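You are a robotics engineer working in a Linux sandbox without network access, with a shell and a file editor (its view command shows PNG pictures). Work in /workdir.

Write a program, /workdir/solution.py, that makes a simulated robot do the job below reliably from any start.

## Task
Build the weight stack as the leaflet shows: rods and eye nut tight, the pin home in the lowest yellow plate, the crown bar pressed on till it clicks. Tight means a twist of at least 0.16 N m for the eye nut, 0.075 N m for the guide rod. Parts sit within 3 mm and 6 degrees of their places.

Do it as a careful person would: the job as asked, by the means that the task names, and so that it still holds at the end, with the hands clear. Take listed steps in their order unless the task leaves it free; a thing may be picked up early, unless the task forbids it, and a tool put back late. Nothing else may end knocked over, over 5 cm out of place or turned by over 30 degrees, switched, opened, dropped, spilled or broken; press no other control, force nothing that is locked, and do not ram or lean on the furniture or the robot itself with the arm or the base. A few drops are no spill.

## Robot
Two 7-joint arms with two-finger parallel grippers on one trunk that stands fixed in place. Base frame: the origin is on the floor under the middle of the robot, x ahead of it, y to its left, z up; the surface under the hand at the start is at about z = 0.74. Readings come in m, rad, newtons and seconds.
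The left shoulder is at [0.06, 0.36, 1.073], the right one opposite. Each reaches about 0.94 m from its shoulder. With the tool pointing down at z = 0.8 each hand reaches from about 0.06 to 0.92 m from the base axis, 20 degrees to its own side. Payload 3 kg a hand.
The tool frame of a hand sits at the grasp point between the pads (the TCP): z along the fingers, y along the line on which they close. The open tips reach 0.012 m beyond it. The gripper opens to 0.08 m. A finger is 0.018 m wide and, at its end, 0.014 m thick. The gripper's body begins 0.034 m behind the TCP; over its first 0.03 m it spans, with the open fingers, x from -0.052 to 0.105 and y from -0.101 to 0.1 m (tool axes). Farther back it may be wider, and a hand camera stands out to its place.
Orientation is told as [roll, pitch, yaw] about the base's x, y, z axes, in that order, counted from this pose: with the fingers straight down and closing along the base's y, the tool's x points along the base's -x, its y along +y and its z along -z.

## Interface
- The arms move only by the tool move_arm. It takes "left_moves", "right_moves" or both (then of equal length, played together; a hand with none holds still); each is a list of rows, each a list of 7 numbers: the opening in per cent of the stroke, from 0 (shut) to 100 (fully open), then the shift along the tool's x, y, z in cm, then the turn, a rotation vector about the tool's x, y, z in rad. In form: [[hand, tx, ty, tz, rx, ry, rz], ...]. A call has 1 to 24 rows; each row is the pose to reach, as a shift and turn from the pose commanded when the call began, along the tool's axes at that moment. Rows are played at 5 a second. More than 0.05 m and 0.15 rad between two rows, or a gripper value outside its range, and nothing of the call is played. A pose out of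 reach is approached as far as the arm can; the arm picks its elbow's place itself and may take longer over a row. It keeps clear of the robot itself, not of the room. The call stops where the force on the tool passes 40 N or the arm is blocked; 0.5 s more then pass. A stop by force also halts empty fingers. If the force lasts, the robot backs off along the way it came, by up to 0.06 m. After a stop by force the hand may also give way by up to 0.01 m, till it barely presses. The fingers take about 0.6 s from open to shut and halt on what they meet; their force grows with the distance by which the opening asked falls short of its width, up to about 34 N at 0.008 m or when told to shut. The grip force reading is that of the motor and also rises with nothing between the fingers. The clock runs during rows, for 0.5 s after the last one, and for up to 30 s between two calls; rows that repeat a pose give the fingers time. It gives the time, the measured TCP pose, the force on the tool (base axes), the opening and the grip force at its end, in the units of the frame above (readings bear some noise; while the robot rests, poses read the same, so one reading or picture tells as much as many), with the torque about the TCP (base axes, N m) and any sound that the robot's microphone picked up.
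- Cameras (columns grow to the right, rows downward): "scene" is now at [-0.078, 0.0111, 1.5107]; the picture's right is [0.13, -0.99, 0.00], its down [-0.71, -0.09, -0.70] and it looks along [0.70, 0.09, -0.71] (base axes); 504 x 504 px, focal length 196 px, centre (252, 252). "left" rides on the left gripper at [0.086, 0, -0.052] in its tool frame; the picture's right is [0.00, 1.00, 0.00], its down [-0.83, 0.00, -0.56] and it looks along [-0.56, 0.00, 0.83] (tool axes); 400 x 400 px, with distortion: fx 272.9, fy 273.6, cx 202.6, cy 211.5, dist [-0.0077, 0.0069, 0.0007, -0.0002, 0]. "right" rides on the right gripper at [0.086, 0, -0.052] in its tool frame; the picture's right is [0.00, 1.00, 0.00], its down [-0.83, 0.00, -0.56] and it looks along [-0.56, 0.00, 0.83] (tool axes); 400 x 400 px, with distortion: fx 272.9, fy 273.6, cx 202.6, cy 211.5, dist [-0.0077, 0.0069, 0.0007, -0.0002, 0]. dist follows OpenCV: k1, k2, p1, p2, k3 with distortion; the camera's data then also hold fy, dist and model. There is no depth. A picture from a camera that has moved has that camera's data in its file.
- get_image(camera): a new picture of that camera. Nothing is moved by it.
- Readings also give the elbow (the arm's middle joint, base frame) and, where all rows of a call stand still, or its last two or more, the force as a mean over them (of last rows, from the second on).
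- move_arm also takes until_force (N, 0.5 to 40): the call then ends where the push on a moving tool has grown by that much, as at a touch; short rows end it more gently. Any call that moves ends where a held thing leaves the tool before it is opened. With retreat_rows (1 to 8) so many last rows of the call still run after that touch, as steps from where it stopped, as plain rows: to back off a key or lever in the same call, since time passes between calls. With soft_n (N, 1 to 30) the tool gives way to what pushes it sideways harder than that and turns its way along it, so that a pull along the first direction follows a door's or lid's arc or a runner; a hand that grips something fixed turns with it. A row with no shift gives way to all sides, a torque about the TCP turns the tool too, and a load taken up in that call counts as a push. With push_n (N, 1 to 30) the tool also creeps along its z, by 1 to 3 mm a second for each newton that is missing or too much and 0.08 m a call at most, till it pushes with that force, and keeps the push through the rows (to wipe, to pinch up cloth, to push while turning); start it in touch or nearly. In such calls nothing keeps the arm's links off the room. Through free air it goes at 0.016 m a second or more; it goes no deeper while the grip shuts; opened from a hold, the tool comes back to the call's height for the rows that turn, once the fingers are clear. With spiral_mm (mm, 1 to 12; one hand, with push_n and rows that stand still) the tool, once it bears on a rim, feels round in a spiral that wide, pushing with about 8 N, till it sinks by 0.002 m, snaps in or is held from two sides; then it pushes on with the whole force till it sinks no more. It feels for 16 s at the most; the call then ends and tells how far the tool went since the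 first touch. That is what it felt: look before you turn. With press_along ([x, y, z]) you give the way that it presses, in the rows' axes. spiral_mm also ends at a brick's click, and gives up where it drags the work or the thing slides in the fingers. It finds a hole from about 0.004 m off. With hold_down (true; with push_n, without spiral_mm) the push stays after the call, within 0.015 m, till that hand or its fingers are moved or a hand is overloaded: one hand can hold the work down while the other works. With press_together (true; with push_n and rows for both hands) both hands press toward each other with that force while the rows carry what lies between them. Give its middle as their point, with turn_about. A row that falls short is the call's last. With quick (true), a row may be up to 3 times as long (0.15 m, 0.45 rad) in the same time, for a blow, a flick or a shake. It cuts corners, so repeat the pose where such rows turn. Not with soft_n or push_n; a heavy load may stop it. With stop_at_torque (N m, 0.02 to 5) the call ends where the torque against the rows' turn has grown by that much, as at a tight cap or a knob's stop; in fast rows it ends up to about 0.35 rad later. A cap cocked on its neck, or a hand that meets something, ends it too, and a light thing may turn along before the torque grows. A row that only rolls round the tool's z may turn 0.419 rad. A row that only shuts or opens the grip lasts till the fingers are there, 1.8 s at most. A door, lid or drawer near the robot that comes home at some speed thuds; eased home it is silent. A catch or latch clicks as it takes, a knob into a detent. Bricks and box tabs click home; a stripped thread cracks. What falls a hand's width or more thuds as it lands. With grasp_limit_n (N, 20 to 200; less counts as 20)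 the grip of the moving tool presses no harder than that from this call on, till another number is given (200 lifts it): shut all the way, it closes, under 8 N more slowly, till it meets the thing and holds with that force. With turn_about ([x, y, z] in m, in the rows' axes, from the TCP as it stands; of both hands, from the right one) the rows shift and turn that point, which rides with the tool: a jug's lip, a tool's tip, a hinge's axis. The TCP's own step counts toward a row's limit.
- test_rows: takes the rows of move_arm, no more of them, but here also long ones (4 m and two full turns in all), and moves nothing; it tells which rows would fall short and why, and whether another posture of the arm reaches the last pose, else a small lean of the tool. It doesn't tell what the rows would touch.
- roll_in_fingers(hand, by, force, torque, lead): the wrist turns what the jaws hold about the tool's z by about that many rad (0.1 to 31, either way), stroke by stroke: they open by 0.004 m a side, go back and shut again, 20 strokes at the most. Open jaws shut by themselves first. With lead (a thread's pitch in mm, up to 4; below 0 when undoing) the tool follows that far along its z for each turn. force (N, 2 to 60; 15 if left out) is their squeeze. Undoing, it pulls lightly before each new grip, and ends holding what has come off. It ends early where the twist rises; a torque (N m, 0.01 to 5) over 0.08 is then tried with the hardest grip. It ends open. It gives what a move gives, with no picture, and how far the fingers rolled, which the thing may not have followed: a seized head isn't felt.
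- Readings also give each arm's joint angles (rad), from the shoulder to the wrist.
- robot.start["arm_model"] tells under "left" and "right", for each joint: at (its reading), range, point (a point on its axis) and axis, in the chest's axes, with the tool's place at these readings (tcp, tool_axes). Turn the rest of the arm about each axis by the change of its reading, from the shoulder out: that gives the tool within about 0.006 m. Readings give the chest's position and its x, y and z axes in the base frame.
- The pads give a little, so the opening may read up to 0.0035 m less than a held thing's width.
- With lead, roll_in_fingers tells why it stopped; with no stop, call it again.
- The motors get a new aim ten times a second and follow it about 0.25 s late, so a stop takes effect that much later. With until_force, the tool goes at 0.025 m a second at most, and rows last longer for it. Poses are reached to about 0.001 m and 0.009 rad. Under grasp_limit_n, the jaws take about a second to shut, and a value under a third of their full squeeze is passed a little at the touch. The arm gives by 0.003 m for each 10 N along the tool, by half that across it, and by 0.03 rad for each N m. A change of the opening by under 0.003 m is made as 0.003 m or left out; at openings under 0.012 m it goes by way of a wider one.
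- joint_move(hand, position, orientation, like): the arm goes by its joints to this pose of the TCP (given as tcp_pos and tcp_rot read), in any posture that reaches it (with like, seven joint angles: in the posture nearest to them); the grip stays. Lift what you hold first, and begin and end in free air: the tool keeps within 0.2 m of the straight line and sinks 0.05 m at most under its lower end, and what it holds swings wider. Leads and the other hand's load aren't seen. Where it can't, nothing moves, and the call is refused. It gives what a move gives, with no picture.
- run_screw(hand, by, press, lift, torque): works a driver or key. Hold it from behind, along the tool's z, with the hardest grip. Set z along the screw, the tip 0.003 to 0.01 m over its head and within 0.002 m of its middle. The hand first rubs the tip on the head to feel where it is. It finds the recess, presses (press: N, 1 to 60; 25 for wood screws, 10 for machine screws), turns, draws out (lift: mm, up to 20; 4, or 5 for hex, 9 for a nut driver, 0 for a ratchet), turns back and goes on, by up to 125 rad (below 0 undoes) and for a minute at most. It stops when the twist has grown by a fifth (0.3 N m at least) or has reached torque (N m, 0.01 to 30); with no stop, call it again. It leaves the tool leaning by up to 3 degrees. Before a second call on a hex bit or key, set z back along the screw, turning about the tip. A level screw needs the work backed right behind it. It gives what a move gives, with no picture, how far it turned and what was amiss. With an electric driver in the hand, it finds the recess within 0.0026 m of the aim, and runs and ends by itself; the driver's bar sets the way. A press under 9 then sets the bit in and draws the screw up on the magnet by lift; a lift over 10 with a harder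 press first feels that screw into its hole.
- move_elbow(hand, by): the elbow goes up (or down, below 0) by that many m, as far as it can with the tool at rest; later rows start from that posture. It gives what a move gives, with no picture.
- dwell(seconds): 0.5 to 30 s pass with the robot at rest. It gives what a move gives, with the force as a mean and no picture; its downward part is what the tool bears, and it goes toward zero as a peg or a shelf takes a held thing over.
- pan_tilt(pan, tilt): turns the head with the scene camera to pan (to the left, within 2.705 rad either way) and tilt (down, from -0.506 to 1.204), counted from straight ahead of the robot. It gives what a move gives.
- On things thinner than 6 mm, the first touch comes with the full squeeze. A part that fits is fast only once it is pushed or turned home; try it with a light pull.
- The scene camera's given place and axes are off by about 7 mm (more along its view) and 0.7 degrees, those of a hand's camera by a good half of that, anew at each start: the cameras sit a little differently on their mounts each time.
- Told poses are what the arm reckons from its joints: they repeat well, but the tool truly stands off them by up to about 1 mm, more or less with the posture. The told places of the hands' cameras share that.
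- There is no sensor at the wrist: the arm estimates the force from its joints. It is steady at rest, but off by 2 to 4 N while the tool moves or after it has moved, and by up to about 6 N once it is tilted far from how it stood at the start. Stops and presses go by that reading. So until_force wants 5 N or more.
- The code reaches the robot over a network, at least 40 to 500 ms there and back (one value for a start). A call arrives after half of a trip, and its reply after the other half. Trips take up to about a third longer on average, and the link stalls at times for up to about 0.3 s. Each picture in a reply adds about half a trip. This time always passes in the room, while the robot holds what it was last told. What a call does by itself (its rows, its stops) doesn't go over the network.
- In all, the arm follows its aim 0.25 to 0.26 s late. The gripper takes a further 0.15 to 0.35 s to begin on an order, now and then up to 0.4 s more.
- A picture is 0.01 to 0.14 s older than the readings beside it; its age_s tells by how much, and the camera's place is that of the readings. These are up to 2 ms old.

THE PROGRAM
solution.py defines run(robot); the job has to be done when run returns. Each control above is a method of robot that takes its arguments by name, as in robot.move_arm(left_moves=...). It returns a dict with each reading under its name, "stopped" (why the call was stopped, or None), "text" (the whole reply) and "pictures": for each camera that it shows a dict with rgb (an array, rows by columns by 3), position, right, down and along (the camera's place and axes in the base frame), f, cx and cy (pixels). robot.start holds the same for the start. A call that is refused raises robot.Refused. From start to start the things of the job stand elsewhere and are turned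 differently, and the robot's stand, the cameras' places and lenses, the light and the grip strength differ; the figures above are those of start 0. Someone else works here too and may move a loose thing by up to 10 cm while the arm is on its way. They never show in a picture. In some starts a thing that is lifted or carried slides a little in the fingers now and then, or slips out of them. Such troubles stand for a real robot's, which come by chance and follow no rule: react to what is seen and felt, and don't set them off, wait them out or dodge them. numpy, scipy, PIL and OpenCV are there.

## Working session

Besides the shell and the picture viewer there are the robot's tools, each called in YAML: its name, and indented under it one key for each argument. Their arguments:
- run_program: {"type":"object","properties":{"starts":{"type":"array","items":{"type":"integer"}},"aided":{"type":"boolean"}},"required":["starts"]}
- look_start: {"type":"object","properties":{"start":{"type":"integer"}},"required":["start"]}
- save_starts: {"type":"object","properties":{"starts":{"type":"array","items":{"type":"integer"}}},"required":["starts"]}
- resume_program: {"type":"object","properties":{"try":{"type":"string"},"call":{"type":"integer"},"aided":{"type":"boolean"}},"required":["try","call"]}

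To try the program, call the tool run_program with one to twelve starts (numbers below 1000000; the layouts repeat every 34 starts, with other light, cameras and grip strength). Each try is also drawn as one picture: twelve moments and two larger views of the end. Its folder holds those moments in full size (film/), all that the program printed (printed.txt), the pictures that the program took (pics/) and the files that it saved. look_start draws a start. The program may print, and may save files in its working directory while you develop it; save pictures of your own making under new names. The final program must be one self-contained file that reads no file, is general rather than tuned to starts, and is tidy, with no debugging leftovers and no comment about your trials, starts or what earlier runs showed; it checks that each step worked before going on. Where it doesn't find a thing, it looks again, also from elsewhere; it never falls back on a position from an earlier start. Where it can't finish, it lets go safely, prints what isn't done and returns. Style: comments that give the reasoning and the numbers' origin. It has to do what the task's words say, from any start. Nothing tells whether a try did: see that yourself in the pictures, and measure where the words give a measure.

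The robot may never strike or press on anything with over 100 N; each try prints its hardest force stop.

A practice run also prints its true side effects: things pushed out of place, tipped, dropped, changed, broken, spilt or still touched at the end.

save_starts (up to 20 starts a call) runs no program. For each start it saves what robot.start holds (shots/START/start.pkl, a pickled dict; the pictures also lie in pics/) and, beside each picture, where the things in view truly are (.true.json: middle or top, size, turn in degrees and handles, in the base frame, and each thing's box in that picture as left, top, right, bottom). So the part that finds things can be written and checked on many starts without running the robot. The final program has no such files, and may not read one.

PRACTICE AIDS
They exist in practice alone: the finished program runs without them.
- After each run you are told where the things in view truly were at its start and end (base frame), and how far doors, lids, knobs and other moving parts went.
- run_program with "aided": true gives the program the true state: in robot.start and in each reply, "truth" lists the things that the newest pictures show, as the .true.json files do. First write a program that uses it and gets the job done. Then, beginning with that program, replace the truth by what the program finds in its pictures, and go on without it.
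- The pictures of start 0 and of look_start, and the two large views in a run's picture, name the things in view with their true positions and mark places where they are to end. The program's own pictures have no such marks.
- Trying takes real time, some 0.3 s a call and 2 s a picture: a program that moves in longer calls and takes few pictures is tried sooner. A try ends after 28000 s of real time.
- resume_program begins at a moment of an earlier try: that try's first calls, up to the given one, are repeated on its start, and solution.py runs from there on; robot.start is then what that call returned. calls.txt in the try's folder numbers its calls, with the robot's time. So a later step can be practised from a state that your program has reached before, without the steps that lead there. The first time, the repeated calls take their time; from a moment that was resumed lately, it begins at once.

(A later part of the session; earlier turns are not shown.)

```bash
cd /workdir; cat src/i_bench.py src/k_fitting.py
```

```text
# ----------------------------------------------------------------------------------------------
# The bench: getting about, and knowing where things are
# ----------------------------------------------------------------------------------------------
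class Hopeless(Exception):
    """The job cannot go on."""


def camera_pose(target, distance, zenith, yaw):
    """The tool pose whose camera shows the target a little below the middle, away from the fingers."""
    ahead = rot(yaw * EZ) @ EX
    eye = target + distance * (np.cos(zenith) * EZ - np.sin(zenith) * ahead)
    return frame(eye, np.sin(zenith + 0.1) * ahead - np.cos(zenith + 0.1) * EZ, cross(EZ, ahead)) @ inv(MOUNT)


class Bench:
    def __init__(self, robot):
        self.left, self.right = self.arms = [Arm(robot, "left"), Arm(robot, "right")]
        for arm in self.arms:
            arm.mate = self.other(arm).bare(self.other(arm).home_posture)
        self.things, self.base = [], None
        self.kit = AREA  # this kit's share of the table
        self.vacant = []  # places where a close look did not show the part that was thought to be there

    def other(self, arm):
        return self.right if arm is self.left else self.left

    def all(self, *kinds):
        return [t for t in self.things if t.kind in kinds]

    def built(self, *kinds):
        return [t for t in self.all(*kinds or KINDS) if t.built]

    def around(self, *but):
        """All that is known to stand or lie anywhere, but for these things and what the hands hold."""
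        gone = [*but, self.left.thing, self.right.thing]
        return [t for t in self.things if t not in gone and (t.lost is None or t.standing)]

    def loose(self, *kinds):
        return [t for t in self.around() if t.kind in (kinds or KINDS) and not t.entered]

    def lying(self):
        """The loose parts that are in no fixture, so that a hand may move them out of the way."""
        return [t for t in self.loose() if not t.standing]

    def fixed(self):
        lying = self.lying()
        return [t for t in self.around() if t not in lying]

    def space(self, arm, *but):
        return Space(arm, self.around(*but) + [self.other(arm)], max(arm.opening, arm.grip), arm.load)

    # ---- getting about

    def follow(self, arm, way):
        with arm.trying(way[-1]):
            arm.play(way)

    def reach(self, arm, targets, twists=(0,)):
        """Travel to the first of the targets to which there is a clear way; None if there is none."""
        space = self.space(arm)
        for T in targets:
            if arm.shuns(T) or arm.chain.stretch(T) > 1 or space.hand(T) < 0:
                continue
            for q in (q for q in arm.chain.postures(T, twists) if space.clearance(q) >= 0):
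                way = space.rows(arm, q, T)
                if way is None and space.route(arm.home_posture, q):
                    self.park(arm)
                    way = space.rows(arm, q, T)
                if way is not None:
                    self.follow(arm, way)
                    return T
        return None

    def travel(self, arm, *targets, **options):
        T = self.reach(arm, targets, **options)
        if T is None:
            raise Trouble(f"no clear way for the {arm.side} arm")
        return T

    def back_off(self, arm):
        """Get the arm out of a corner, feeling its way, by the straight move that leaves it the most room."""
        space, back = self.space(arm), -arm.aim[:3, 2]
        inward = unit((arm.chain.points[1] - arm.aim[:3, 3]) * (1, 1, 0))
        ways = unit([back, EZ, inward, back + EZ, inward + EZ, cross(EZ, inward), cross(inward, EZ)])
        now, moves = min(0, space.clearance(arm.q)), []
        for length, way in itertools.product((0.05, 0.12), ways):
            q = space.straight(arm.q, pose(length * way) @ arm.T, now - 0.004)
            if q is not None:
                moves.append((bool(space.route(q, arm.home_posture)), space.clearance(q), length * way))
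        LOG("back off", arm.side, now, [m[:2] for m in moves])
        arm.by(max(moves, key=lambda m: m[:2])[2] if moves else 0.03 * back, until_force=12)

    def park(self, *arms):
        for arm in arms:
            arm.leave()
            for _ in range(5):
                if apart(arm.aim, arm.home) < 0.01:
                    break
                way = self.space(arm).rows(arm, arm.home_posture, arm.home)
                self.follow(arm, way) if way else self.back_off(arm)
            else:
                raise Trouble(f"the {arm.side} arm finds no way home")
            # The robot picks its elbow's place itself, and over many moves that wanders off.
            if np.abs(arm.q - arm.home_posture).max() > 0.25 and not (arm.thing and arm.thing.part in (ROD, HEAD)):
                arm.swing_home()

    def look_at(self, arm, target, distance, zeniths, yaws, solids=(), through=()):
        """A picture of the target from the first of these directions with a clear sight, or None."""
        solids = list(solids) + solids_of(t for t in self.around() if t.top > target[2] + 0.02 and t not in through
                                          and min(s.distance(target) for s in t.solids()) > 0.01)

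        def clear(T):
            eye = (T @ MOUNT)[:3, 3]
            return not any(s.hides(eye, target[None], 0.004)[0] for s in solids)

        arm.grip = arm.grip if arm.thing else STROKE
        poses = (camera_pose(target, distance * k, z, y) for k in (1, 1.35) for y in yaws for z in zeniths)
        return None if self.reach(arm, filter(clear, poses)) is None else arm.look()

    def free_arms(self, p):
        """The arms whose hands are empty, the nearer to p first."""
        return sorted((arm for arm in self.arms if not arm.thing), key=lambda arm: norm(p - arm.chain.points[1]))

    def look_round(self, p, distance, count, through=()):
        """Pictures of the place p from a few sides; the things `through` may be in the line of sight."""
        views = []
        for arm in self.free_arms(p):
            outward = np.arctan2(*(p - arm.chain.points[1])[1::-1])
            for turns in ((0, 0.3, -0.3), (-0.9, -1.3, -0.6), (0.9, 1.3, 0.6)):
                if len(views) < count:
                    self.park(self.other(arm))
                    view = self.look_at(arm, p, distance, (0.55, 0.3, 0.8), outward + np.array(turns), through=through)
                    views += [view] if view else []
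        return views

    # ---- knowing where things are

    def overview(self, ahead=0.0):
        """Pictures of all that the hands can reach, in two rows, from above the tallest thing."""
        views = []
        for arm, ys in ((self.left, (0.66, 0.47, 0.28, 0.09)), (self.right, (-0.54, -0.39, -0.24, -0.07))):
            self.park(*self.arms)
            arm.grip, own = STROKE, []
            for x, pitch, row in ((0.49, 0.3, ys), (0.73, 0.15, ys[::-1])):
                for y in np.array(row) + ahead:
                    drawn_in = 0.25 * max(0, abs(y - arm.sign * 0.36) - 0.15)
                    arm.go(tool_pose((x - drawn_in, y, 1.07), 0, pitch), hold=2)
                    own.append(arm.look())
            arm.wood = wood_tint(own) if arm.wood is None else arm.wood
            for view in own:
                view.wood, view.arm = arm.wood, arm
            views += own
        self.park(*self.arms)
        return views

    def calibrate_cameras(self, base):
        """Learn each camera's mount on the base plate, and make both arms agree on where that is."""
        middle, found = base[:3, 3], []
        for arm in self.arms:
            over, views = tool_pose((middle[0] - 0.1, middle[1], 1.08)), []
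            arm.go(over)
            for yaw, zenith, distance in ((0, 0.3, 0.3), (-1.6, 0.55, 0.26), (-0.9, 0.9, 0.3),
                                          (0, 0.75, 0.22), (0.5, 0.3, 0.26), (1.0, 0.75, 0.28)):
                T = camera_pose(middle, distance, zenith, yaw * arm.sign)
                if arm.chain.postures(T):
                    arm.go(T, hold=2)
                    views.append(arm.look())
            arm.go(over)
            self.park(arm)
            found.append(calibrate(views, base))
        if any(f is None or f[1].share < 0.7 for f in found):
            return None
        common = between(found[0][1].T, found[1][1].T, 0.5)
        for arm, (fix, own) in zip(self.arms, found):
            arm.fix, arm.bias = fix, common[:3, 3] - own.T[:3, 3]
            arm.T, arm.aim = pose(arm.bias) @ arm.T, pose(arm.bias) @ arm.aim
        return common

    def survey(self):
        for arm in self.arms:
            arm.go(shift(z=1.08 - arm.T[2, 3]) @ arm.T)
        views = []
        for aside in (0, -0.07, 0.06):
            views += self.overview(aside)
            if self.base is None:
                rough = find_base(views)
                T = None if rough is None else self.calibrate_cameras(rough)
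                if T is None:
                    continue
                self.base = Thing("base", BASE, T)
                for view in views:
                    view.cam = pose(view.arm.bias) @ view.told @ view.arm.fix
            stand = find_fixture(views, FULL_STAND, 0.143, (0.130, 0.036))
            holder = find_fixture(views, FULL_HOLDER, 0.060, (0.100, 0.036))
            if stand is not None and holder is not None:
                break
        else:
            raise Hopeless("the base plate, the rods or the head plate cannot be found")
        self.things = [self.base, Thing("stand", STAND, stand), Thing("head", HEAD, stand @ PERCHED),
                       Thing("holder", HOLDER, holder)] + [Thing("rod", ROD, holder @ T) for T in RACKED]
        parts = find_loose(views, [k for k in KINDS.values() if k.part not in (NUT, ROD, HEAD)], self.things)
        table, clutter = find_clutter(views, self.things + parts)
        self.things += parts + clutter
        # The kit's own share of the table ends a little beyond its two fixtures.
        self.kit = (table[0] + 0.02, table[1] - 0.06, stand[1, 3] - 0.13, table[3] - 0.02)
        self.things += find_loose(views, [KINDS["nut"]], self.things, self.kit)

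    def restock(self, views, area, kinds):
        """Take on what the pictures show of the parts that are missing."""
        area = (max(area[0], self.kit[0] - 0.02), min(area[1], self.kit[1] + 0.04),
                max(area[2], self.kit[2] - 0.1), min(area[3], self.kit[3] + 0.02))
        for kind in (KINDS[k] for k in kinds if len(self.all(k)) < KINDS[k].count):
            known, wanted, new = self.around(), kind.count - len(self.all(kind.name)), []
            found = [] if kind.part in (ROD, HEAD) else find_loose(views, [kind], known, area)
            # A part that shows few of its edges as if it lay flat may well lie otherwise.
            sure = [t for t in found if t.share > (0.45 if kind.part is NUT else 0.8)]
            if len(sure) < wanted:
                found += find_fallen(views, kind, known + sure, area)
            for t in sorted(found, key=lambda t: (t not in sure, -t.share)):
                phantom = t.share < 0.85 and sum(k is kind and norm(p - t.p) < 0.015 for k, p in self.vacant) > 1
                middles = [u.points()[:, :3].mean(0) for u in [t] + new]
                if len(new) < wanted and not phantom and all(norm(m - middles[0]) > 0.025 for m in middles[1:]):
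                    LOG("found", t.kind, t.share, t.p, t.T[2, :3])
                    new.append(t)
            self.things += new
            for rod in new if kind.part is ROD else []:
                self.find_stud(rod)

    def resurvey(self, aside=0.0):
        """Forget where the loose parts lay and which grips on them failed, and find them afresh."""
        self.left.failures, self.right.failures = [], []
        views, lying = self.overview(aside), self.lying()
        self.things = [t for t in self.things if t not in lying]
        self.restock(views, AREA, KINDS)

    def find_stud(self, rod):
        """Both ends of a rod are 8 mm thick, but the thread is dull: half as bright as the shaft, the spigot all of it."""
        shines = []
        for end, inward in ((0, -1), (-ROD_LENGTH, 1)):
            views = self.look_round(apply(rod.T, end * EZ), 0.14, 2)
            T = close_fit(ROD, rod.T, views, KINDS["rod"].unknown_askew, 0.003).T if views else rod.T

            def brightness(view, a, b):
                aside = unit(cross(T[:3, 2], view.eye - rod.p))
                axis = apply(T, np.outer(end + inward * np.linspace(a, b, 8), EZ))
                return view.sample(view.project(axis[:, None] + np.outer(span(0.002, 0.001), aside))).mean()

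            shines.append(np.mean([brightness(v, 0.003, 0.009) / brightness(v, 0.016, 0.028) for v in views] or [0.78]))
        LOG("stud", shines)
        if shines[0] < shines[1]:
            rod.T = rod.T @ shift(z=-ROD_LENGTH) @ turn(x=np.pi)

    def still_stands(self, thing):
        """Whether a rod or the head plate has dropped back to where it was taken from."""
        views, solids = self.look_round(thing.p - 0.04 * EZ, 0.24, 2), solids_of(self.around(thing))
        turns = np.arange(12) * np.pi / 12 if thing.part is HEAD else [0]
        fits = [close_fit(thing.part, thing.T @ turn(z=a), views, (0.003, 0.003, 0.003, 0.02, 0.02, 0.1 * (thing.part is HEAD)), 0.005, solids)
                for a in turns if views]
        f = max(fits, key=lambda f: f.share, default=Fit(None))
        LOG("still stands", thing.kind, f.share)
        thing.T = f.T if f.share > 0.55 else thing.T
        return f.share > 0.55

    def seek(self, thing):
        """The part is not where it was: look round that place, then over the whole table."""
        p = np.append((thing.p if thing.lost is None else thing.lost)[:2], TABLE)
        stands = thing.standing and not thing.built and self.still_stands(thing)
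        views = [] if stands else self.look_round(p, 0.3, 3)
        thing.lost = None
        if not stands:
            self.things.remove(thing)
            count, far = len(self.all(thing.kind)), 0.3 if thing.part is ROD else 0.2
            self.restock(views, (p[0] - far, p[0] + far, p[1] - far, p[1] + far), [thing.kind])
            if len(self.all(thing.kind)) == count:
                self.resurvey()

    def confirm(self, thing, views):
        """Put the part's pose right from near pictures; False if they do not show it there."""
        solids, kind = solids_of(t for t in self.around(thing) if norm(t.p - thing.p) < 0.3), KINDS[thing.kind]
        if thing.part is NUT:
            f = nut_near(views, apply(thing.T, 0.015 * EZ), solids, self.base if thing.askew else None)
        elif thing.askew:
            middle = pose(thing.skin[:, :3].mean(0))
            f = close_fit(Group((thing.part, inv(middle))), thing.T @ middle, views, kind.unknown_askew, 0.004, solids)
            f.T = face_up(kind, f.T @ inv(middle))
        else:
            T = search(thing.part, thing.T, views[0], {0: span(0.005, MM), 1: span(0.005, MM)}, solids)[0]
            f = max((close_fit(thing.part, P, views, kind.unknown, 0.002, solids) for P in (thing.T, T)), key=lambda f: f.share)
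        LOG("confirm", thing.kind, f.share, (f.T[:3, 3] - thing.p) * 1000)
        # The arm's error differs from picture to picture, and the part may have been moved before the last one.
        last = close_fit(thing.part, f.T, views[-1:], [0.7 * MM] * 3 + [0] * 3, MM, solids)
        LOG("   last", last.share, last.count)
        if max(f.share, last.share - 0.2) < (0.4 if thing.part in (NUT, ROD, HEAD) else 0.5) or last.count and last.share < 0.3:
            self.vacant.append((kind, thing.p))
            return False
        thing.T = f.T
        return True

    def follow_base(self):
        """The base plate lies loose. If it has been pushed, all that is on it has gone with it."""
        on_it = [t for t in self.things if t.entered]
        views, solids = self.look_round(self.base.p, 0.28, 2, on_it), solids_of(self.around(self.base))
        self.park(*self.arms)
        for far in (0.012, 0.03):
            grid = {0: span(far, 0.0015), 1: span(far, 0.0015), 5: span(7 * far, 0.015)}
            starts = [self.base.T] + [search(BASE, self.base.T, v, grid, solids)[0] for v in views]
            f = max((fit(BASE, T, views, ON_TABLE, (3, 2, 1.5), solids) for T in starts), key=lambda f: f.share)
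            LOG("follow base", f.share, (f.T[:3, 3] - self.base.p) * 1000, yaw_of(f.T) - yaw_of(self.base.T), len(views))
            if f.share > 0.6:
                break
        if f.share > 0.5 and apart(f.T, self.base.T) > 0.0012:
            moved = f.T @ inv(self.base.T)
            for thing in on_it + [self.base]:
                thing.T = moved @ thing.T
# ----------------------------------------------------------------------------------------------
# Lining a held part up with its place, and seeing whether it got there
# ----------------------------------------------------------------------------------------------
class Fitting(Handling):
    latest = None  # the newest picture of the stack
    drifted = False  # whether the base plate may have moved since it was last measured

    def anchor(self, views, marks, near, hidden_by=()):
        """Move the views together so that they show the marks just where these are known to be.

        What is then measured in them is relative to the marks, and free of the arm's own error.
        Returns the move from where the marks are known to be to where the arm finds them.
        """
        pivot = pose(near)
        group = Group(*[(t.part, inv(pivot) @ t.T) for t in marks])
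        solids = solids_of(t for t in self.built() if all(t.T is not m.T for m in marks)) + list(hidden_by)
        f = close_fit(group, pivot, views, [0.002] * 3 + [0.002, 0.002, 0.01], 0.003, solids)
        LOG("anchor", f.share, f.count, (f.T[:3, 3] - near) * 1000, rotvec(f.T), f.spread[:3] * 1000)
        # The joints between plates of one colour do not show, nor the base's edges in the stack's shadow.
        if f.share < {PLATE: 0.25, BASE: 0.35}.get(marks[0].part, 0.49):
            raise Trouble("the stack is not seen where it stood")
        for view in views:
            view.cam, view.tool = pivot @ inv(f.T) @ view.cam, pivot @ inv(f.T) @ view.tool
        found = f.T @ inv(pivot)
        if marks[0] is self.base:
            self.drifted |= f.share < 0.6 or apart(found @ self.base.T, self.base.T) > 0.0025
        return found

    def regard(self, arm, views, shape=None, rolling=0.01):
        """Measure how the part sits in the hand. Between the pads it can slide and swing, and a round one roll."""
        thing, G = arm.thing, arm.T
        in_hand, solids = Group((shape or thing.part, arm.held)), solids_of(self.built())
        solids += [s.moved(G) for s in finger_solids(arm.opening)]
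        slid = search(in_hand, G, views[0], {0: span(0.008, MM), 2: span(0.008, MM), 4: span(0.42, 0.03)}, solids)[0]
        fits = [close_fit(in_hand, P, views, (0.003, 0.001, 0.003, rolling, 0.05, 0.01), 0.002, solids) for P in (G, slid)]
        f = fits[1] if fits[1].share > fits[0].share + 0.05 else fits[0]
        LOG("regard", thing.kind, f.share, f.count, (inv(G) @ f.T)[:3, 3] * 1000, rotvec(inv(G) @ f.T), f.spread[:3] * 1000, f.spread[3:], fits[0].share)
        if f.share < 0.4:
            raise Trouble(f"the {thing.kind} is not seen in the hand")
        arm.held = inv(G) @ f.T @ arm.held

    def line_up(self, arm, marks, mouth, target, distance, zeniths, shape=None):
        """Measure the held part against the marks: by its own hand's camera, and by the other's from across."""
        helper, hand = self.other(arm), arm.solids()
        load, views = [s.moved(arm.T) for s in arm.load], [arm.look()]
        found = self.anchor(views, marks, mouth, load)
        view = self.look_at(helper, target, distance, zeniths, -helper.sign * np.array([1.2, 1.0, 1.9, 0.8, 1.4]), hand)
        if view:
            self.anchor([view], marks, mouth, hand + load)
            views.insert(0, view)
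        self.regard(arm, views, shape)
        self.park(helper)
        return found

    def meeting_place(self, arm):
        """Bring the held part upright to where the other hand can come down on it. Returns that hand's grip."""
        helper, thing, space = self.other(arm), arm.thing, self.space(arm)
        poses = []
        for back, y, z, yaw in itertools.product((0.12, 0.2), (0, -0.1, 0.1), (1.0, 0.93), np.arange(16) * np.pi / 8):
            G = pose((self.base.p[0] - back, arm.sign * y, z), rot(yaw * EZ) @ arm.held[:3, :3].T)
            poses.append((G[:3, 2] @ (-0.5, arm.sign, 0), len(poses), G))  # the fingers point across and ahead
        for _, _, G in sorted(poses):
            for q in arm.chain.postures(G, (0, 1.5, -1.5)) if not arm.shuns(G) and space.hand(G) >= 0 else []:
                if q[5] < 0.35 or space.clearance(q) < 0:
                    continue
                there = thing.at(G @ arm.held)
                grip = plan_grip([helper], top_grips(there), self.around() + [arm.bare(q), there], least=-0.004)
                way = grip and space.rows(arm, q, G)
                if way:
                    self.follow(arm, way)
                    return inv(there.T) @ grip.T, grip.opening
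        raise Trouble(f"no room to pass the {thing.kind} over")

    def pass_over(self, arm):
        """A part that lay on its side is turned upright, and the other hand takes it from above."""
        helper, thing = self.other(arm), arm.thing
        self.park(helper, arm)
        on_part, opening = self.meeting_place(arm)
        arm.check_hold()
        top = apply(arm.T @ arm.held @ on_part, 0.02 * EZ)
        outward = np.arctan2(*(top - helper.chain.points[1])[1::-1])
        view = self.look_at(helper, top, 0.2, (0.9, 0.6, 1.2), outward + np.array([0, 0.5, -0.5, 1, -1]), arm.solids())
        views = [view] if view else []
        if views:
            self.regard(arm, views, rolling=0.05)
        helper.jaws(opening)
        self.travel(helper, arm.T @ arm.held @ on_part @ shift(z=-HOVER - 0.005))
        self.regard(arm, [helper.look()] + views, rolling=0.05)
        thing.T = arm.T @ arm.held
        helper.settle(thing.T @ on_part @ shift(z=-0.03))
        helper.way_out = helper.aim
        if not helper.feel(helper.aim @ shift(z=0.03), 7):
            raise Trouble(f"the fingers met something beside the {thing.kind}")
        arm.way_out = arm.aim @ shift(z=-0.06)
        helper.take(thing)
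        helper.check_hold()
        arm.thing = None
        arm.jaws(arm.opening + 0.014)
        arm.leave()
        helper.leave()
        self.park(arm)
        helper.check_hold()
        return helper

    def sink(self, arm, G, way=-EZ, force=6):
        """Move the held part along `way` until the tool is as far as G. At a rim, feel round for the hole."""
        for _ in range(3):
            if arm.feel(pose(way * ((G[:3, 3] - arm.aim[:3, 3]) @ way)) @ arm.aim, force, 0.003):
                return
            if (G[:3, 3] - arm.T[:3, 3]) @ way < MM:
                return
            LOG("caught", arm.thing.kind, arm.T[:3, 3] - G[:3, 3], arm.force)
            arm.play([arm.aim] * 2, push_n=7, spiral_mm=3, press_along=[float(v) for v in way @ arm.aim[:3, :3]])
        raise Trouble(f"the {arm.thing.kind} does not find its hole")

    def poke(self, arm, G, tip):
        """How far below G the tool gets before the held part meets something."""
        arm.by((G[2, 3] - arm.aim[2, 3]) * EZ)
        arm.settle(G, point=tip)
        arm.feel(shift(z=-0.016) @ arm.aim, 5, 0.002)
        return G[2, 3] - arm.T[2, 3]

    def find_thread(self, arm, G, tip, rim):
        """Lower the part from G into the thread's lead-in, which is 3.5 mm deeper than the `rim`.

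        The lead-in takes a part from about 1.2 mm off. After a miss, places round about are tried.
        """
        for radius, count in ((0, 1), (0.0018, 6), (0, 1), (0.0034, 12)):
            # The part can swing between the pads, so it is likeliest to be off along the tool's x.
            for a in sorted(np.arange(count) * 2 * np.pi / count, key=lambda a: abs(np.sin(a))):
                depth = self.poke(arm, pose(radius * unit(rot(a * EZ) @ G[:3, 0] * (1, 1, 0))) @ G, tip)
                if 0.5 * MM < depth - rim < 2.8 * MM:  # it may be on the lead-in's slope
                    arm.feel(shift(z=-0.005) @ arm.aim, 5, 0.001)
                LOG("poke", arm.thing.kind, radius, a, (depth - rim) * 1000, (G[2, 3] - arm.T[2, 3] - rim) * 1000, arm.force)
                if G[2, 3] - arm.T[2, 3] - rim > 2.5 * MM:
                    return
                rim = min(rim, depth)
        raise Trouble(f"the {arm.thing.kind} does not find its thread")

    def start_thread(self, arm, angle):
        """Turn the part in under a light push. A light pull then tells whether the thread has caught."""
        axis, start = pose((arm.T @ arm.held)[:3, 3]), shift(z=-0.002) @ arm.aim
        arm.play([axis @ turn(z=-a) @ inv(axis) @ start for a in np.linspace(0, angle, int(angle / 0.1) + 2)])
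        arm.by((arm.T[2, 3] - arm.aim[2, 3]) * EZ, hold=1)
        z = arm.T[2, 3]
        free = arm.feel(shift(z=0.005) @ arm.aim, 5, 0.001)
        LOG("pull", arm.thing.kind, free, (arm.T[2, 3] - z) * 1000, arm.force)
        if free:
            raise Trouble(f"the {arm.thing.kind}'s thread has not caught")
        arm.thing.entered = True

    def grasp(self, arm, thing, G, opening, away):
        """Shut the jaws on a part that is in the stack already, coming from `away`."""
        if apart(arm.aim, G) > 0.08:
            arm.leave()
            self.park(self.other(arm))
            arm.jaws(opening)
            self.travel(arm, pose(away) @ G, pose(1.5 * away) @ G)
        arm.way_out, arm.grip = pose(away) @ G, opening
        if not arm.feel(G, 8):
            raise Trouble(f"the fingers met something beside the {thing.kind}")
        arm.settle(G)
        arm.take(thing)
        arm.check_hold()

    def inspect(self, goal, yaw):
        """A picture of that place in the stack, from before it and to one side."""
        height = goal[2, 3] - self.base.p[2]
        for arm in sorted(self.free_arms(goal[:3, 3]), key=lambda arm: norm(arm.T[:3, 3] - goal[:3, 3])):
            self.park(self.other(arm))
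            view = self.look_at(arm, goal[:3, 3] - 0.35 * height * EZ, 0.17 + 0.5 * height, (1.0, 0.8, 0.6),
                                arm.sign * (yaw + np.array([0, 0.3, -0.3, 0.6])), through=[t for t in self.things if t.entered])
            if view:
                return view
        raise Trouble("no clear view of the stack")

    def locate(self, thing, goal, view):
        """The part's pose at its place or on the way in, as the picture shows it; None if it does not."""
        solids = solids_of(self.built())
        try:
            self.anchor([view], [self.base] + self.built("rod"), goal[:3, 3], thing.at(goal).solids())
        except Trouble:
            self.drifted = True
            return None
        # Its hole or its rods leave the part one way to go, so a single picture tells how far it is.
        if thing.part is PIN:
            play, starts = (0.003, 0.5 * MM, 0.7 * MM, 0, 0.05, 0.03), list(self.hanging_pin(goal, view, solids)[:3])
        else:
            highest = 0.013 if thing.part in (ROD, NUT) else ROD_PLACES[0][2, 3] + self.base.p[2] - goal[2, 3]
            play = (0.4 * MM, 0.4 * MM, 0.003, 0.01, 0.02, 0.1 if thing.part is NUT else 0.01)
            starts = [search(thing.part, goal @ turn(z=a), view, {2: np.arange(0, highest, MM)}, solids)[0]
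                      for a in np.arange(0, np.pi, 0.2 if thing.part is NUT else 4)]
        fits = [close_fit(thing.part, T, [view], play, 0.002, solids) for T in [thing.T] + starts]
        f = fits[0] if fits[0].share > 0.7 else max(fits, key=lambda f: f.share)
        LOG("locate", thing.kind, f.share, f.count, (inv(goal) @ f.T)[:3, 3] * 1000, rotvec(inv(goal) @ f.T), f.spread[:3] * 1000, fits[0].share)
        return f.T if f.share > 0.5 else None

    def hanging_pin(self, goal, view, solids):
        """Poses that the pin may have part way in, the likeliest first: it swings about its hole's mouth."""
        mouth = goal @ shift(x=0.011)
        poses = [mouth @ turn(z=yaw) @ turn(y=-droop) @ shift(x=-0.011 - out) for out in np.arange(0, 0.035, 0.002)
                 for droop in np.arange(0, 0.02 + 12 * out, 0.03) for yaw in span(8 * out, 0.04)]
        return best_poses(PIN, goal @ shift(x=-0.015), np.array(poses), view, solids)

    def sits(self, thing, goal, view=None):
        """Whether the part is seen at its place. In doubt, look again from two more sides."""
        seen, way = None, goal[:3, 0] if thing.part is PIN else -EZ
        for yaw in [None] * (view is not None) + [-0.6, 0.4]:
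            self.latest = view if yaw is None else self.inspect(goal, yaw)
            T = self.locate(thing, goal, self.latest)
            if T is not None and (goal[:3, 3] - T[:3, 3]) @ way < 2 * MM:
                thing.T = pose(goal[:3, 3], T[:3, :3]) if thing.part is NUT else goal
                return True
            seen = seen if T is None else T
        thing.T, thing.entered = (thing.T, False) if seen is None else (seen, True)
        return False
```

```bash
cd /workdir; cat src/e_arm.py src/f_motion.py; cat twin.py | head -150
```

```text
# ----------------------------------------------------------------------------------------------
# The arms
# ----------------------------------------------------------------------------------------------
STROKE = 0.08


def between(A, B, t):
    return pose(A[:3, 3] + t * (B[:3, 3] - A[:3, 3]), A[:3, :3] @ rot(t * rotvec(inv(A) @ B)))


def ramp(A, B, step, angle=0.14):
    """Poses from A (left out) to B, no more than step and angle apart."""
    n = max(1, int(np.ceil(max(norm(B[:3, 3] - A[:3, 3]) / step, norm(rotvec(inv(A) @ B)) / angle))))
    return [between(A, B, k / n) for k in range(1, n + 1)]


def apart(A, B):
    """One number for how far two poses differ; a radian counts as 0.1 m."""
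    return norm(A[:3, 3] - B[:3, 3]) + 0.1 * norm(rotvec(inv(A) @ B))


class Trouble(Exception):
    """A move did not go as planned; the step is begun again."""


class Arm:
    def __init__(self, robot, side):
        self.robot, self.side = robot, side
        self.sign = 1 if side == "left" else -1
        self.chain = Chain(robot.start, side)
        self.fix = HERE  # corrects the camera's mount
        self.bias = np.zeros(3)  # brings this arm's reckoning into line with the other's
        self.wood = None
        self.grip = STROKE  # the opening asked for
        self.thing, self.held = None, None  # what the hand holds, and its pose in the tool's frame
        self.way_out = None  # in a tight place: the pose to which the hand can back out straight
        self.clicked = False
        self.failures = []  # poses at which, or on the way to which, there was trouble
        self.knocks = []  # those of them where it was a stop by force; these are never forgiven
        # High up before its own shoulder a hand is out of the way of everything.
        self.home = tool_pose((0.38, self.sign * 0.42, 1.08))
        self.home_posture = self.chain.postures(self.home)[0]
        self.mate = None  # the other arm, imagined at its home
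        self.read(robot.start)
        self.aim = self.T  # the pose commanded last: rows count from it

    @property
    def load(self):
        return [s.moved(self.held) for s in self.thing.bulk] if self.thing else []

    def read(self, reply):
        key = self.side + "_"
        roll, pitch, yaw = reply[key + "tcp_rot"]
        self.T = tool_pose(reply[key + "tcp_pos"] + self.bias, yaw, pitch, roll)
        self.q = np.array(reply[key + "joint angles"])
        self.opening, self.squeeze = reply[key + "gripper_width"], reply[key + "grasp_force"]
        self.force, self.torque = np.array(reply[key + "force"]), np.array(reply[key + "wrist_torque"])
        self.text = reply["text"]
        self.clicked |= "snap" in self.text or "click" in self.text
        return reply

    def call(self, control, **arguments):
        try:
            return self.read(control(**arguments))
        except self.robot.Refused as refusal:
            raise Trouble(f"{self.side} arm: {refusal}") from None

    def rows(self, poses):
        percent = float(np.clip(self.grip / STROKE * 100, 0, 100))
        steps = [inv(self.aim) @ P for P in poses]
        return [[percent, *map(float, D[:3, 3] * 100), *map(float, rotvec(D))] for D in steps]

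    def play(self, poses, **options):
        """Play poses as rows. False if a touch or twist that was asked for ended them."""
        feeling = {"until_force", "stop_at_torque", "spiral_mm"} & set(options)
        while poses:
            n = 1
            while n < min(24, len(poses)) and norm(rotvec(inv(self.aim) @ poses[n])) < 3.0:
                n += 1
            stopped = self.call(self.robot.move_arm, **{self.side + "_moves": self.rows(poses[:n])}, **options)["stopped"]
            played, poses = [self.aim] + poses[:n], poses[n:]
            short = "out of reach" in self.text
            if "on the row's line" in self.text:
                line_ = [between(A, B, t) for A, B in zip(played, played[1:]) for t in np.linspace(0, 1, 12)]
                self.aim = min(line_, key=lambda P: apart(P, self.T))
            elif stopped or short or "push_n" in options or "soft_n" in options:
                self.aim = self.T
            else:
                self.aim = played[-1]
            if (short and apart(self.T, played[-1]) > 0.004) or "left the tool" in self.text or (stopped and not feeling):
                raise Trouble(f"{self.side} arm: {stopped or 'a pose was out of reach'}")
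            if stopped:
                return False
        return True

    def go(self, target, step=0.045, hold=1, **options):
        return self.play(ramp(self.aim, target, step) + [target] * hold, **options)

    def by(self, d, step=0.02, hold=0, **options):
        return self.go(pose(d) @ self.aim, step, hold, **options)

    def feel(self, target, force=8, step=0.005):
        """Move slowly to target. False if the tool met something on the way."""
        return self.go(target, step, until_force=force)

    def settle(self, target, within=0.3 * MM, point=(0, 0, 0)):
        """Joint friction leaves the tool up to 1 mm short: aim beyond by what that point of it misses."""
        self.go(target, 0.015, hold=2)
        for _ in range(3):
            missing = apply(target, point) - apply(self.T, point)
            if norm(missing) < within:
                return
            self.by(0.8 * missing, hold=2)

    def jaws(self, opening):
        self.grip = opening
        try:
            self.play([self.aim] * 2)
        except Trouble:  # the jolt of the jaws' first touch can end the call early
            LOG("jaws stopped", self.side, self.opening, self.squeeze, self.force)
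            self.play([self.aim] * 2)

    def take(self, thing, squeeze=0.0):
        """Shut the jaws on the thing; they bring its middle onto their own."""
        self.jaws(squeeze)
        if self.opening < squeeze - MM:  # the jaws go by steps of 3 mm at least, and may have made one too many
            self.jaws(self.opening + 3.1 * MM)
        self.thing, self.held = thing, inv(self.T) @ thing.T
        self.held[1, 3] = 0

    def release(self, opening):
        if self.thing:
            self.thing.T = self.T @ self.held
        self.thing = None
        self.jaws(opening)

    def leave(self, to=None, **options):
        """Back out without turning. False if a touch that was asked for ended that."""
        self.way_out = self.way_out if to is None else to
        if self.way_out is not None and self.by(self.way_out[:3, 3] - self.aim[:3, 3], **options):
            self.way_out = None
        return self.way_out is None

    def roll(self, by, torque):
        """Screw in what is between the jaws (the threads are M8, pitch 1.25 mm). True once it is that tight."""
        self.call(self.robot.roll_in_fingers, hand=self.side, by=float(by), force=30, torque=torque, lead=1.25)
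        self.aim, self.grip = self.T, self.opening
        return "rose to the torque" in self.text

    def swing_home(self):
        """Go home by the joints. That also brings back the posture for which the ways are planned."""
        LOG("swing home", self.side, self.q - self.home_posture)
        self.call(self.robot.joint_move, hand=self.side, position=(self.home[:3, 3] - self.bias).tolist(),
                  orientation=[0.0, 0.0, 0.0], like=self.home_posture.tolist())
        LOG("   swung", self.q - self.home_posture, (self.T - self.home)[:3, 3])
        self.aim = self.T

    def shuns(self, T):
        """Where the arm has met something that it did not foresee, it does not go again."""
        return any(apart(T, P) < 0.008 for P in self.failures + self.knocks)

    @contextlib.contextmanager
    def trying(self, T):
        """Trouble in this block is blamed on the pose T, unless it is a part that slips."""
        try:
            yield
        except Trouble:
            if "left the tool" not in self.text:
                (self.knocks if "passed its limit" in self.text else self.failures).append(T)
            raise

    def look(self):
        picture = self.robot.get_image(camera=self.side)["pictures"][self.side]
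        view = View(picture, self.opening, self.bias, self.fix)
        view.wood = self.wood
        return view

    def solids(self):
        return [box(2 * b[3:6], b[:3]).moved(self.T) for b in hand_boxes(self.opening)]

    def holds(self):
        # The pads give, so the opening reads up to 3.5 mm short. A nut held a little askew reads more.
        widths = {"head": (0.036, 0.012), "nut": (0.006, 0.008, 0.0205, 0.022)}.get(self.thing.kind, [KINDS[self.thing.kind].width])
        return self.squeeze > 1 and any(-0.0037 < self.opening - w < 0.002 for w in widths)

    def holds_upright(self):
        """Whether the part hangs from the hand as it is to stand in the stack."""
        return self.held[2, 2] < -0.7

    def check_hold(self):
        if not self.holds():
            LOG("bad hold", self.thing.kind, self.side, self.opening, self.squeeze, self.T[:3, 3])
            raise Trouble(f"the {self.side} hand does not hold the {self.thing.kind} as it should")

    def bare(self, q=None):
        """The same arm imagined without its load, and in another posture if one is given."""
        twin = copy.copy(self)
        twin.thing = None
        if q is not None:
            twin.q, twin.T = q, self.chain.forward(q)[0]
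        return twin

    def points(self):
        """The arm as an obstacle to the other one."""
        balls = [np.append(c[:3] + t * (c[3:6] - c[:3]), c[6])
                 for c in self.chain.capsules(self.q)[0] for t in np.linspace(0, 1, 8)]
        return np.vstack(balls + [cloud(self.solids() + [s.moved(self.T) for s in self.load], 0.012)])
# ----------------------------------------------------------------------------------------------
# What is where, and ways through it
# ----------------------------------------------------------------------------------------------
TABLE = 0.74


class Thing:
    def __init__(self, kind, part, T):
        self.kind, self.part, self.T = kind, part, T
        self.bulk = getattr(part, "bulk", part.solids)
        self.skin = cloud(self.bulk, {"clutter": 0.012, "wall": 0.04}.get(kind, 0.006))
        self.resting = T  # how it lay when it was last picked up
        self.entered = False  # in its hole or on its rods, so that it can be let go
        self.built = False  # finished, and seen in its place
        self.lost = None  # where it left the hand, as long as it has not been seen again
        self.share = 0.0  # how well the pictures showed it when it was found

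    def at(self, T):
        """The same thing imagined at another pose."""
        twin = copy.copy(self)
        twin.T = T
        return twin

    @property
    def p(self):
        return self.T[:3, 3]

    @property
    def top(self):
        return self.points()[:, 2].max()

    @property
    def standing(self):
        """Whether a rod or the head plate offers its top to a hand."""
        return self.part in (ROD, HEAD) and self.T[2, 2] > 0.3

    @property
    def upended(self):
        """Whether a part has come to stand on an edge or end."""
        return abs(self.T[2, 2]) < 0.6 if self.part in (PLATE, CROWN, BUFFER, PIN) else self.standing and self.T[2, 2] < 0.9

    @property
    def askew(self):
        """Whether a part lies in any other way than flat on the table."""
        if self.part is NUT:
            return self.p[2] > TABLE + 0.016
        return self.part in (ROD, HEAD) or self.T[2, 2] < 0.998 or abs(self.p[2] - TABLE - KINDS[self.kind].height) > 0.003

    def solids(self):
        return [s.moved(self.T) for s in self.part.solids]

    def points(self):
        return np.column_stack([apply(self.T, self.skin[:, :3]), self.skin[:, 3]])


class Space:
    """The obstacles as one arm meets them, with its present opening and load.

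    A clearance is by how much the arm keeps more than the wanted distance from them.
    """

    def __init__(self, arm, things, opening=None, load=()):
        self.chain = arm.chain
        self.opening = arm.opening if opening is None else opening
        self.load, self.floor = load, TABLE
        points = np.vstack([np.zeros((0, 4))] + [t.points() for t in things])
        self.points = points[points[:, 2] > TABLE + 2 * MM]
        # Sorted into cubes of 30 mm, only the points near a link need be looked at.
        cubes = np.floor(self.points[:, :3] / 0.03)
        _, first, self.cube = np.unique(cubes @ (1, 300, 90000), return_index=True, return_inverse=True)
        self.middles, self.radii = (cubes[first] + 0.5) * 0.03, np.full(len(first), 0.026)
        np.maximum.at(self.radii, self.cube, 0.026 + self.points[:, 3])

    def wider(self, margin):
        """The same space with everything in it that much thicker."""
        twin = copy.copy(self)
        twin.points, twin.radii, twin.floor = self.points + (0, 0, 0, margin), self.radii + margin, TABLE + margin
        return twin

    def near(self, gaps):
        """The points of those cubes whose middles have such gaps to a thing that they may touch it."""
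        close = gaps < self.radii
        return self.points[close[self.cube]] if close.any() else self.points[:0]

    def hand(self, T):
        boxes, back = hand_boxes(self.opening), inv(T)
        lowest = T[2, 3] + boxes[:, :3] @ T[2, :3] - boxes[:, 3:6] @ np.abs(T[2, :3])
        least = (lowest - self.floor - np.where(boxes[:, 6] > 0.002, boxes[:, 6], 0)).min()
        middles = apply(back, self.middles)
        gaps = np.linalg.norm(middles - (0, 0, -0.07), axis=1) - 0.15
        gaps[gaps < self.radii] = box_gaps(middles[gaps < self.radii], boxes).min(1) - 0.006
        near = self.near(gaps)
        least = (box_gaps(apply(back, near[:, :3]), boxes) - boxes[:, 6] - near[:, 3:]).min(initial=least)
        for solid in self.load:
            near, placed = self.near(solid.distance(middles) - 0.008), solid.moved(T)
            least = min(least, placed.T[2, 3] - solid.half @ np.abs(placed.T[2, :3]) - self.floor - 0.008)
            least = (placed.distance(near[:, :3]) - near[:, 3] - 0.008).min(initial=least)
        return min(float(least), 0.001)

    def clearance(self, q):
        capsules, T = self.chain.capsules(q)
        a, b, need = capsules[:, :3], capsules[:, 3:6], capsules[:, 6] + capsules[:, 7]
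        least = min(self.hand(T), (np.minimum(a[:, 2], b[:, 2]) - need - self.floor).min())
        for k, gaps in enumerate((segment_gaps(self.middles[:, None], a, b) - need).T):
            near = self.near(gaps)
            if len(near):
                least = min(least, (segment_gaps(near[:, :3], a[k], b[k]) - near[:, 3]).min() - need[k])
        return float(least)

    def straight(self, q, target, least=0.0):
        """The posture at the end of a straight move to target, if the arm gets there clear."""
        for T in ramp(self.chain.forward(q)[0], target, 0.02):
            q = self.chain.inverse(T, q)
            if q is None or self.clearance(q) < least:
                return None
        return q

    def sweep(self, a, b, ends, regain):
        """Poses on the way from posture a to b with all joints turning evenly, if it is clear.

        The clearances `ends` will do at a and b. Away from them they must grow by `regain` of the way.
        """
        A, B = self.chain.forward(a)[0], self.chain.forward(b)[0]
        n, gain = int(max(norm(A[:3, 3] - B[:3, 3]) / 0.015, np.abs(a - b).max() / 0.1)) + 1, regain * apart(A, B)
        order = np.array(sorted(range(1, n + 1), key=lambda k: -(k & -k))) / n  # coarse first, to fail early
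        if any(self.clearance(a + (b - a) * t) < min(0, ends[0] + gain * t, ends[1] + gain * (1 - t)) for t in order):
            return None
        return [self.chain.forward(a + (b - a) * k / n)[0] for k in range(1, n + 1)]

    def raised(self, q, z):
        """The posture lifted to the height z, drawn in where the arm's length asks for it."""
        T = self.chain.forward(q)[0]
        if T[2, 3] >= z:
            return q
        inward = unit((self.chain.points[1] - T[:3, 3]) * (1, 1, 0))
        for drawn in (0, 0.03, 0.07, 0.12):
            up = self.chain.inverse(pose((z - T[2, 3]) * EZ + drawn * inward) @ T, q)
            if up is not None:
                return up
        return None

    def route(self, a, b):
        """The legs of a way from posture a to b, each a list of poses: direct, else over the things in between."""
        start, end = (min(0, self.clearance(q) - 0.001) for q in (a, b))
        for z in (0, 0.86, 0.94, 1.05, 1.13, 1.26):
            up, down = self.raised(a, z), self.raised(b, z)
            if up is None or down is None:
                continue
            across = self.sweep(up, down, (start * (up is a), end * (down is b)), 0.25)
            if across is None:
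                continue
            first = [] if up is a else self.sweep(a, up, (start, 0), 0)
            last = [] if down is b else self.sweep(down, b, (0, end), 0)
            if first is not None and last is not None:
                return [leg for leg in (first, across, last) if leg]
        return None

    def rows(self, arm, q, T):
        """Rows that take the arm to the posture q at the pose T, or None.

        The arm lags a quarter of a second behind its aim and so cuts corners. It therefore halts
        at each, and takes a roomy way if there is one; along a narrow one it goes slowly.
        """
        narrow = self.route(arm.q, q)
        if narrow is None:
            return None
        for margin, step in ((0.025, 0.045), (0.01, 0.032), (0, 0.017)):
            legs = self.wider(margin).route(arm.q, q) if margin else narrow
            if legs:
                break
        rows, legs[-1][-1] = [arm.aim], T
        for leg in legs:
            rows += thinned(rows[-1], leg, step, 3 * step) + leg[-1:]
        return rows[1:]


def thinned(start, poses, step, angle):
    """As few of the poses as keep each row within that step and angle."""
    out = [start]
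    for T, ahead in zip(poses, poses[1:] + [None]):
        if ahead is None or norm(ahead[:3, 3] - out[-1][:3, 3]) > step or norm(rotvec(inv(out[-1]) @ ahead)) > angle:
            out += ramp(out[-1], T, step + 0.002, angle + 0.005)
    return out[1:]
"""python3 twin.py WORLD SEED SLIP -> plans a whole build without the robot"""
import sys,traceback
exec(open('/workdir/dev.py').read())
world,seed,SLIP=sys.argv[1],int(sys.argv[2]),float(sys.argv[3]); VERB=len(sys.argv)>4
rng=np.random.default_rng(seed); EV=[]
def LOG(*a):
    s=' '.join(np.array2string(x,precision=3,suppress_small=True) if isinstance(x,np.ndarray) else f'{x:.3f}' if isinstance(x,float) else str(x) for x in a)
    if a[0] in('TROUBLE','put aside','drag','SLIP','HIT','back off','void','pass','slide pin','topple','resurvey') or VERB: sys.stdout.write(f'  [{time.process_time():.0f}] {s[:200]}\n'); sys.stdout.flush()
def print(*a): pass
def make(world):
    if not world.startswith('w'):
        n,s=world.split('_'); return ck(R(int(n),int(s)),1)
    s=int(world[1:]); b=ck(R(37,11),1); W,tb=pickle.load(open(f'/workdir/tmp/w{s}.pkl','rb'))
    b.things=load_things([(k,T,False,so if k in('clutter','wall') else None) for k,T,so in W]); b.base=b.all('base')[0]
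    b.kit=(tb[0]+.02,tb[1]-.06,b.all('stand')[0].p[1]-.13,tb[3]-.02); return b
b=make(world); POOL=[]; N=dict(calls=0,looks=0)
for a in b.arms: a.q=a.home_posture; a.T=a.aim=a.home; a.opening=a.grip=.08; a.squeeze=0; a.doom=None; a.text=''
def drop(arm):
    t=arm.thing; k=KINDS[t.kind]; p=apply(arm.T@arm.held,t.skin[:,:3].mean(0)); others=b.around()+POOL
    for i in range(400):
        if t.part is NUT: rest=NUT_RESTS[int(rng.random()<.85)]
        elif t.part is ROD: rest=shift(z=.006)@turn(y=np.pi/2)@shift(z=.12)
        elif t.part is HEAD: rest=shift(z=.0186)@turn(x=1.475)@turn(z=np.pi*rng.integers(2))
        elif t.part in(PLATE,CROWN) and rng.random()<.15: rest=shift(z=k.width/2)@turn(x=np.pi/2)
        else: rest=shift(z=k.height)
        xy=p[:2]+rng.normal(0,.02+i*.001+.05*(t.part in(ROD,HEAD)),2)
        T=flat(*xy,TABLE,rng.uniform(-np.pi,np.pi))@rest; P=t.at(T).points()
        if xy[0]<b.kit[0]+.04 or xy[0]>min(b.kit[1],b.base.p[0]+.2) or not b.kit[2]<xy[1]<b.kit[3]-.03: continue
        if all((s.distance(P[:,:3])-P[:,3]).min()>.001 for o in others for s in o.solids()): break
    t.true=T; LOG('SLIP',t.kind,T[:3,3],yaw_of(T),T[2,2])
def play(s,poses,**o):
    N['calls']+=1+len(poses)//24; N['rows']=N.get('rows',0)+len(poses); s.text=''
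    if s.grip>s.opening or s.squeeze==0: s.opening=s.grip; s.squeeze=0
    check=len(poses)>5 and not o
    if check: sp=Space(s,b.around()+[b.other(s)]+POOL,s.opening,[])
    for i,T in enumerate(poses):
        assert norm(T[:3,3]-s.aim[:3,3])<.0501 and norm(rotvec(inv(s.aim)@T))<.42,'row too long'
        q=s.chain.inverse(T,s.q)
        if q is None:
            globals().update(STRETCHED=.47,JOINT_MARGIN=.03); q=s.chain.inverse(T,s.q); globals().update(STRETCHED=.56,JOINT_MARGIN=.08)
        if q is None: s.text='out of reach'; raise Trouble(f'{s.side} IK '+str(T[:3,3].round(3))+str(s.q.round(2))+' in '+'<'.join(f.name for f in traceback.extract_stack()[-2:-6:-1]))
        s.q=q; s.T=s.aim=T
        if check and (c:=sp.clearance(q))<-.009: LOG('HIT',s.side,c,T[:3,3],'<'.join(f.name for f in traceback.extract_stack()[-2:-7:-1])); check=False
        if s.doom is not None and s.thing:
            s.doom-=1
            if s.doom<0: s.doom=None; drop(s); s.opening=0.; s.text='left the tool'; raise Trouble('left the tool')
    if 'until_force' in o and (traceback.extract_stack()[-4].name=='start_thread' or traceback.extract_stack()[-4].name=='drag' and o['until_force']==5): return False
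    return True
Arm.play=play
def take(s,t,squeeze=0.):
    s.grip=squeeze; s.thing,s.held=t,inv(s.T)@t.T; s.held[1,3]=0; up=s.holds_upright(); s.squeeze=20
    s.opening={'head':.036 if up else .012,'nut':.006 if up else .0205}.get(t.kind,KINDS[t.kind].width)-.001
    s.doom=int(rng.integers(3,14)) if traceback.extract_stack()[-2].name=='pick' and rng.random()<SLIP else None
Arm.take=take
_jaws=Arm.jaws
def jaws(s,o):
    _jaws(s,o)
    if o==0 and traceback.extract_stack()[-2].name=='take_ring': s.opening=.0055; s.squeeze=20
Arm.jaws=jaws
def roll(s,by,torque):
    s.squeeze=0; s.grip=s.opening=.014
    if by>5: return True
    N['rolled']=N.get('rolled',0)+by; s.play(ramp(s.aim,s.aim@turn(z=by),.01,.3)); return N['rolled']>1.6
Arm.roll=roll
V0=rview(R(38,0),50)
def look(s):
    N['looks']+=1; v=V0.moved(s.T); v.opening=s.opening; return v
Arm.look=look
def swing(s): s.q=s.home_posture
Arm.swing_home=swing
def close_fit(part,T,*a,**k): return Fit(T,1.)
B=Builder
B.confirm=lambda s,t,v:True; B.regard=lambda s,*a,**k:None; B.anchor=lambda s,*a,**k:HERE
B.locate=lambda s,t,g,v: None if getattr(t,'true',None) is not None else g
def poke(s,arm,G,tip):
    arm.go(G); d=.008 if traceback.extract_stack()[-2].name=='enter_rod' else .0065; arm.by(-d*EZ,until_force=5); return d
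B.poke=poke
def pc(s,arm,c,g): arm.clicked=True; return _pc(s,arm,c,g)
_pc=B.press_crown; B.press_crown=pc
_seek=B.seek
def seek(s,t):
    T=getattr(t,'true',None); u=Thing(t.kind,t.part,t.T if T is None else T); POOL.append(u); _seek(s,t)
B.seek=seek
def still(s,t): s.look_round(t.p-.04*EZ,.24,2); return False
B.still_stands=still
def restock(s,views,area,kinds):
    if len(views)<2: LOG('HIT','too few views',len(views))
    new=POOL[:]; s.things+=new; POOL.clear()
    for t in new:
        if t.part is ROD:
            for e in(0,-ROD_LENGTH): LOG('stud views',len(s.look_round(apply(t.T,e*EZ),.14,2)))
B.restock=restock
B.resurvey=lambda s,a=0: LOG('resurvey')
def fb(s):
    n=len(s.look_round(s.base.p,.28,2,[t for t in s.things if t.entered])); s.park(*s.arms)
    if n<2: LOG('HIT','follow_base views',n)
B.follow_base=fb
_drag=B.drag
def drag(s,t,press,path): t.true=path[-1][1]; _drag(s,t,press,path); t.true=None
B.drag=drag
_top=B.topple
def topple(s,t):
    t.true=flat(*t.p[:2],TABLE+KINDS[t.kind].height,yaw_of(t.T)); r=_top(s,t); LOG('topple',r); t.true=None; return r
B.topple=topple
_po=B.pass_over
def po(s,arm): LOG('pass',arm.side,arm.thing.kind); return _po(s,arm)
B.pass_over=po
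sys.stdout.write(f'== {world} seed {seed} missing {[k.name for k in KINDS.values() if len(b.all(k.name))<k.count]}\n')
k=-1
try:
    b.prepare()
    for k,st in enumerate(b.plan()):
        LOG('step',k,st[0]); b.step(*st); b.keep_pin_home()
    b.wind_up(); res='OK'
except Exception as e:
    res=f'FAIL step {k} {e!r}'
    if not isinstance(e,Hopeless): traceback.print_exc()
    pickle.dump(dict(things=dump_things(b.things),kit=b.kit),open(f'/workdir/tmp/fail_{world}_{seed}.pkl','wb'))
sys.stdout.write(f'RESULT {world} seed {seed}: {res} cpu {time.process_time():.0f} {N}\n')
```

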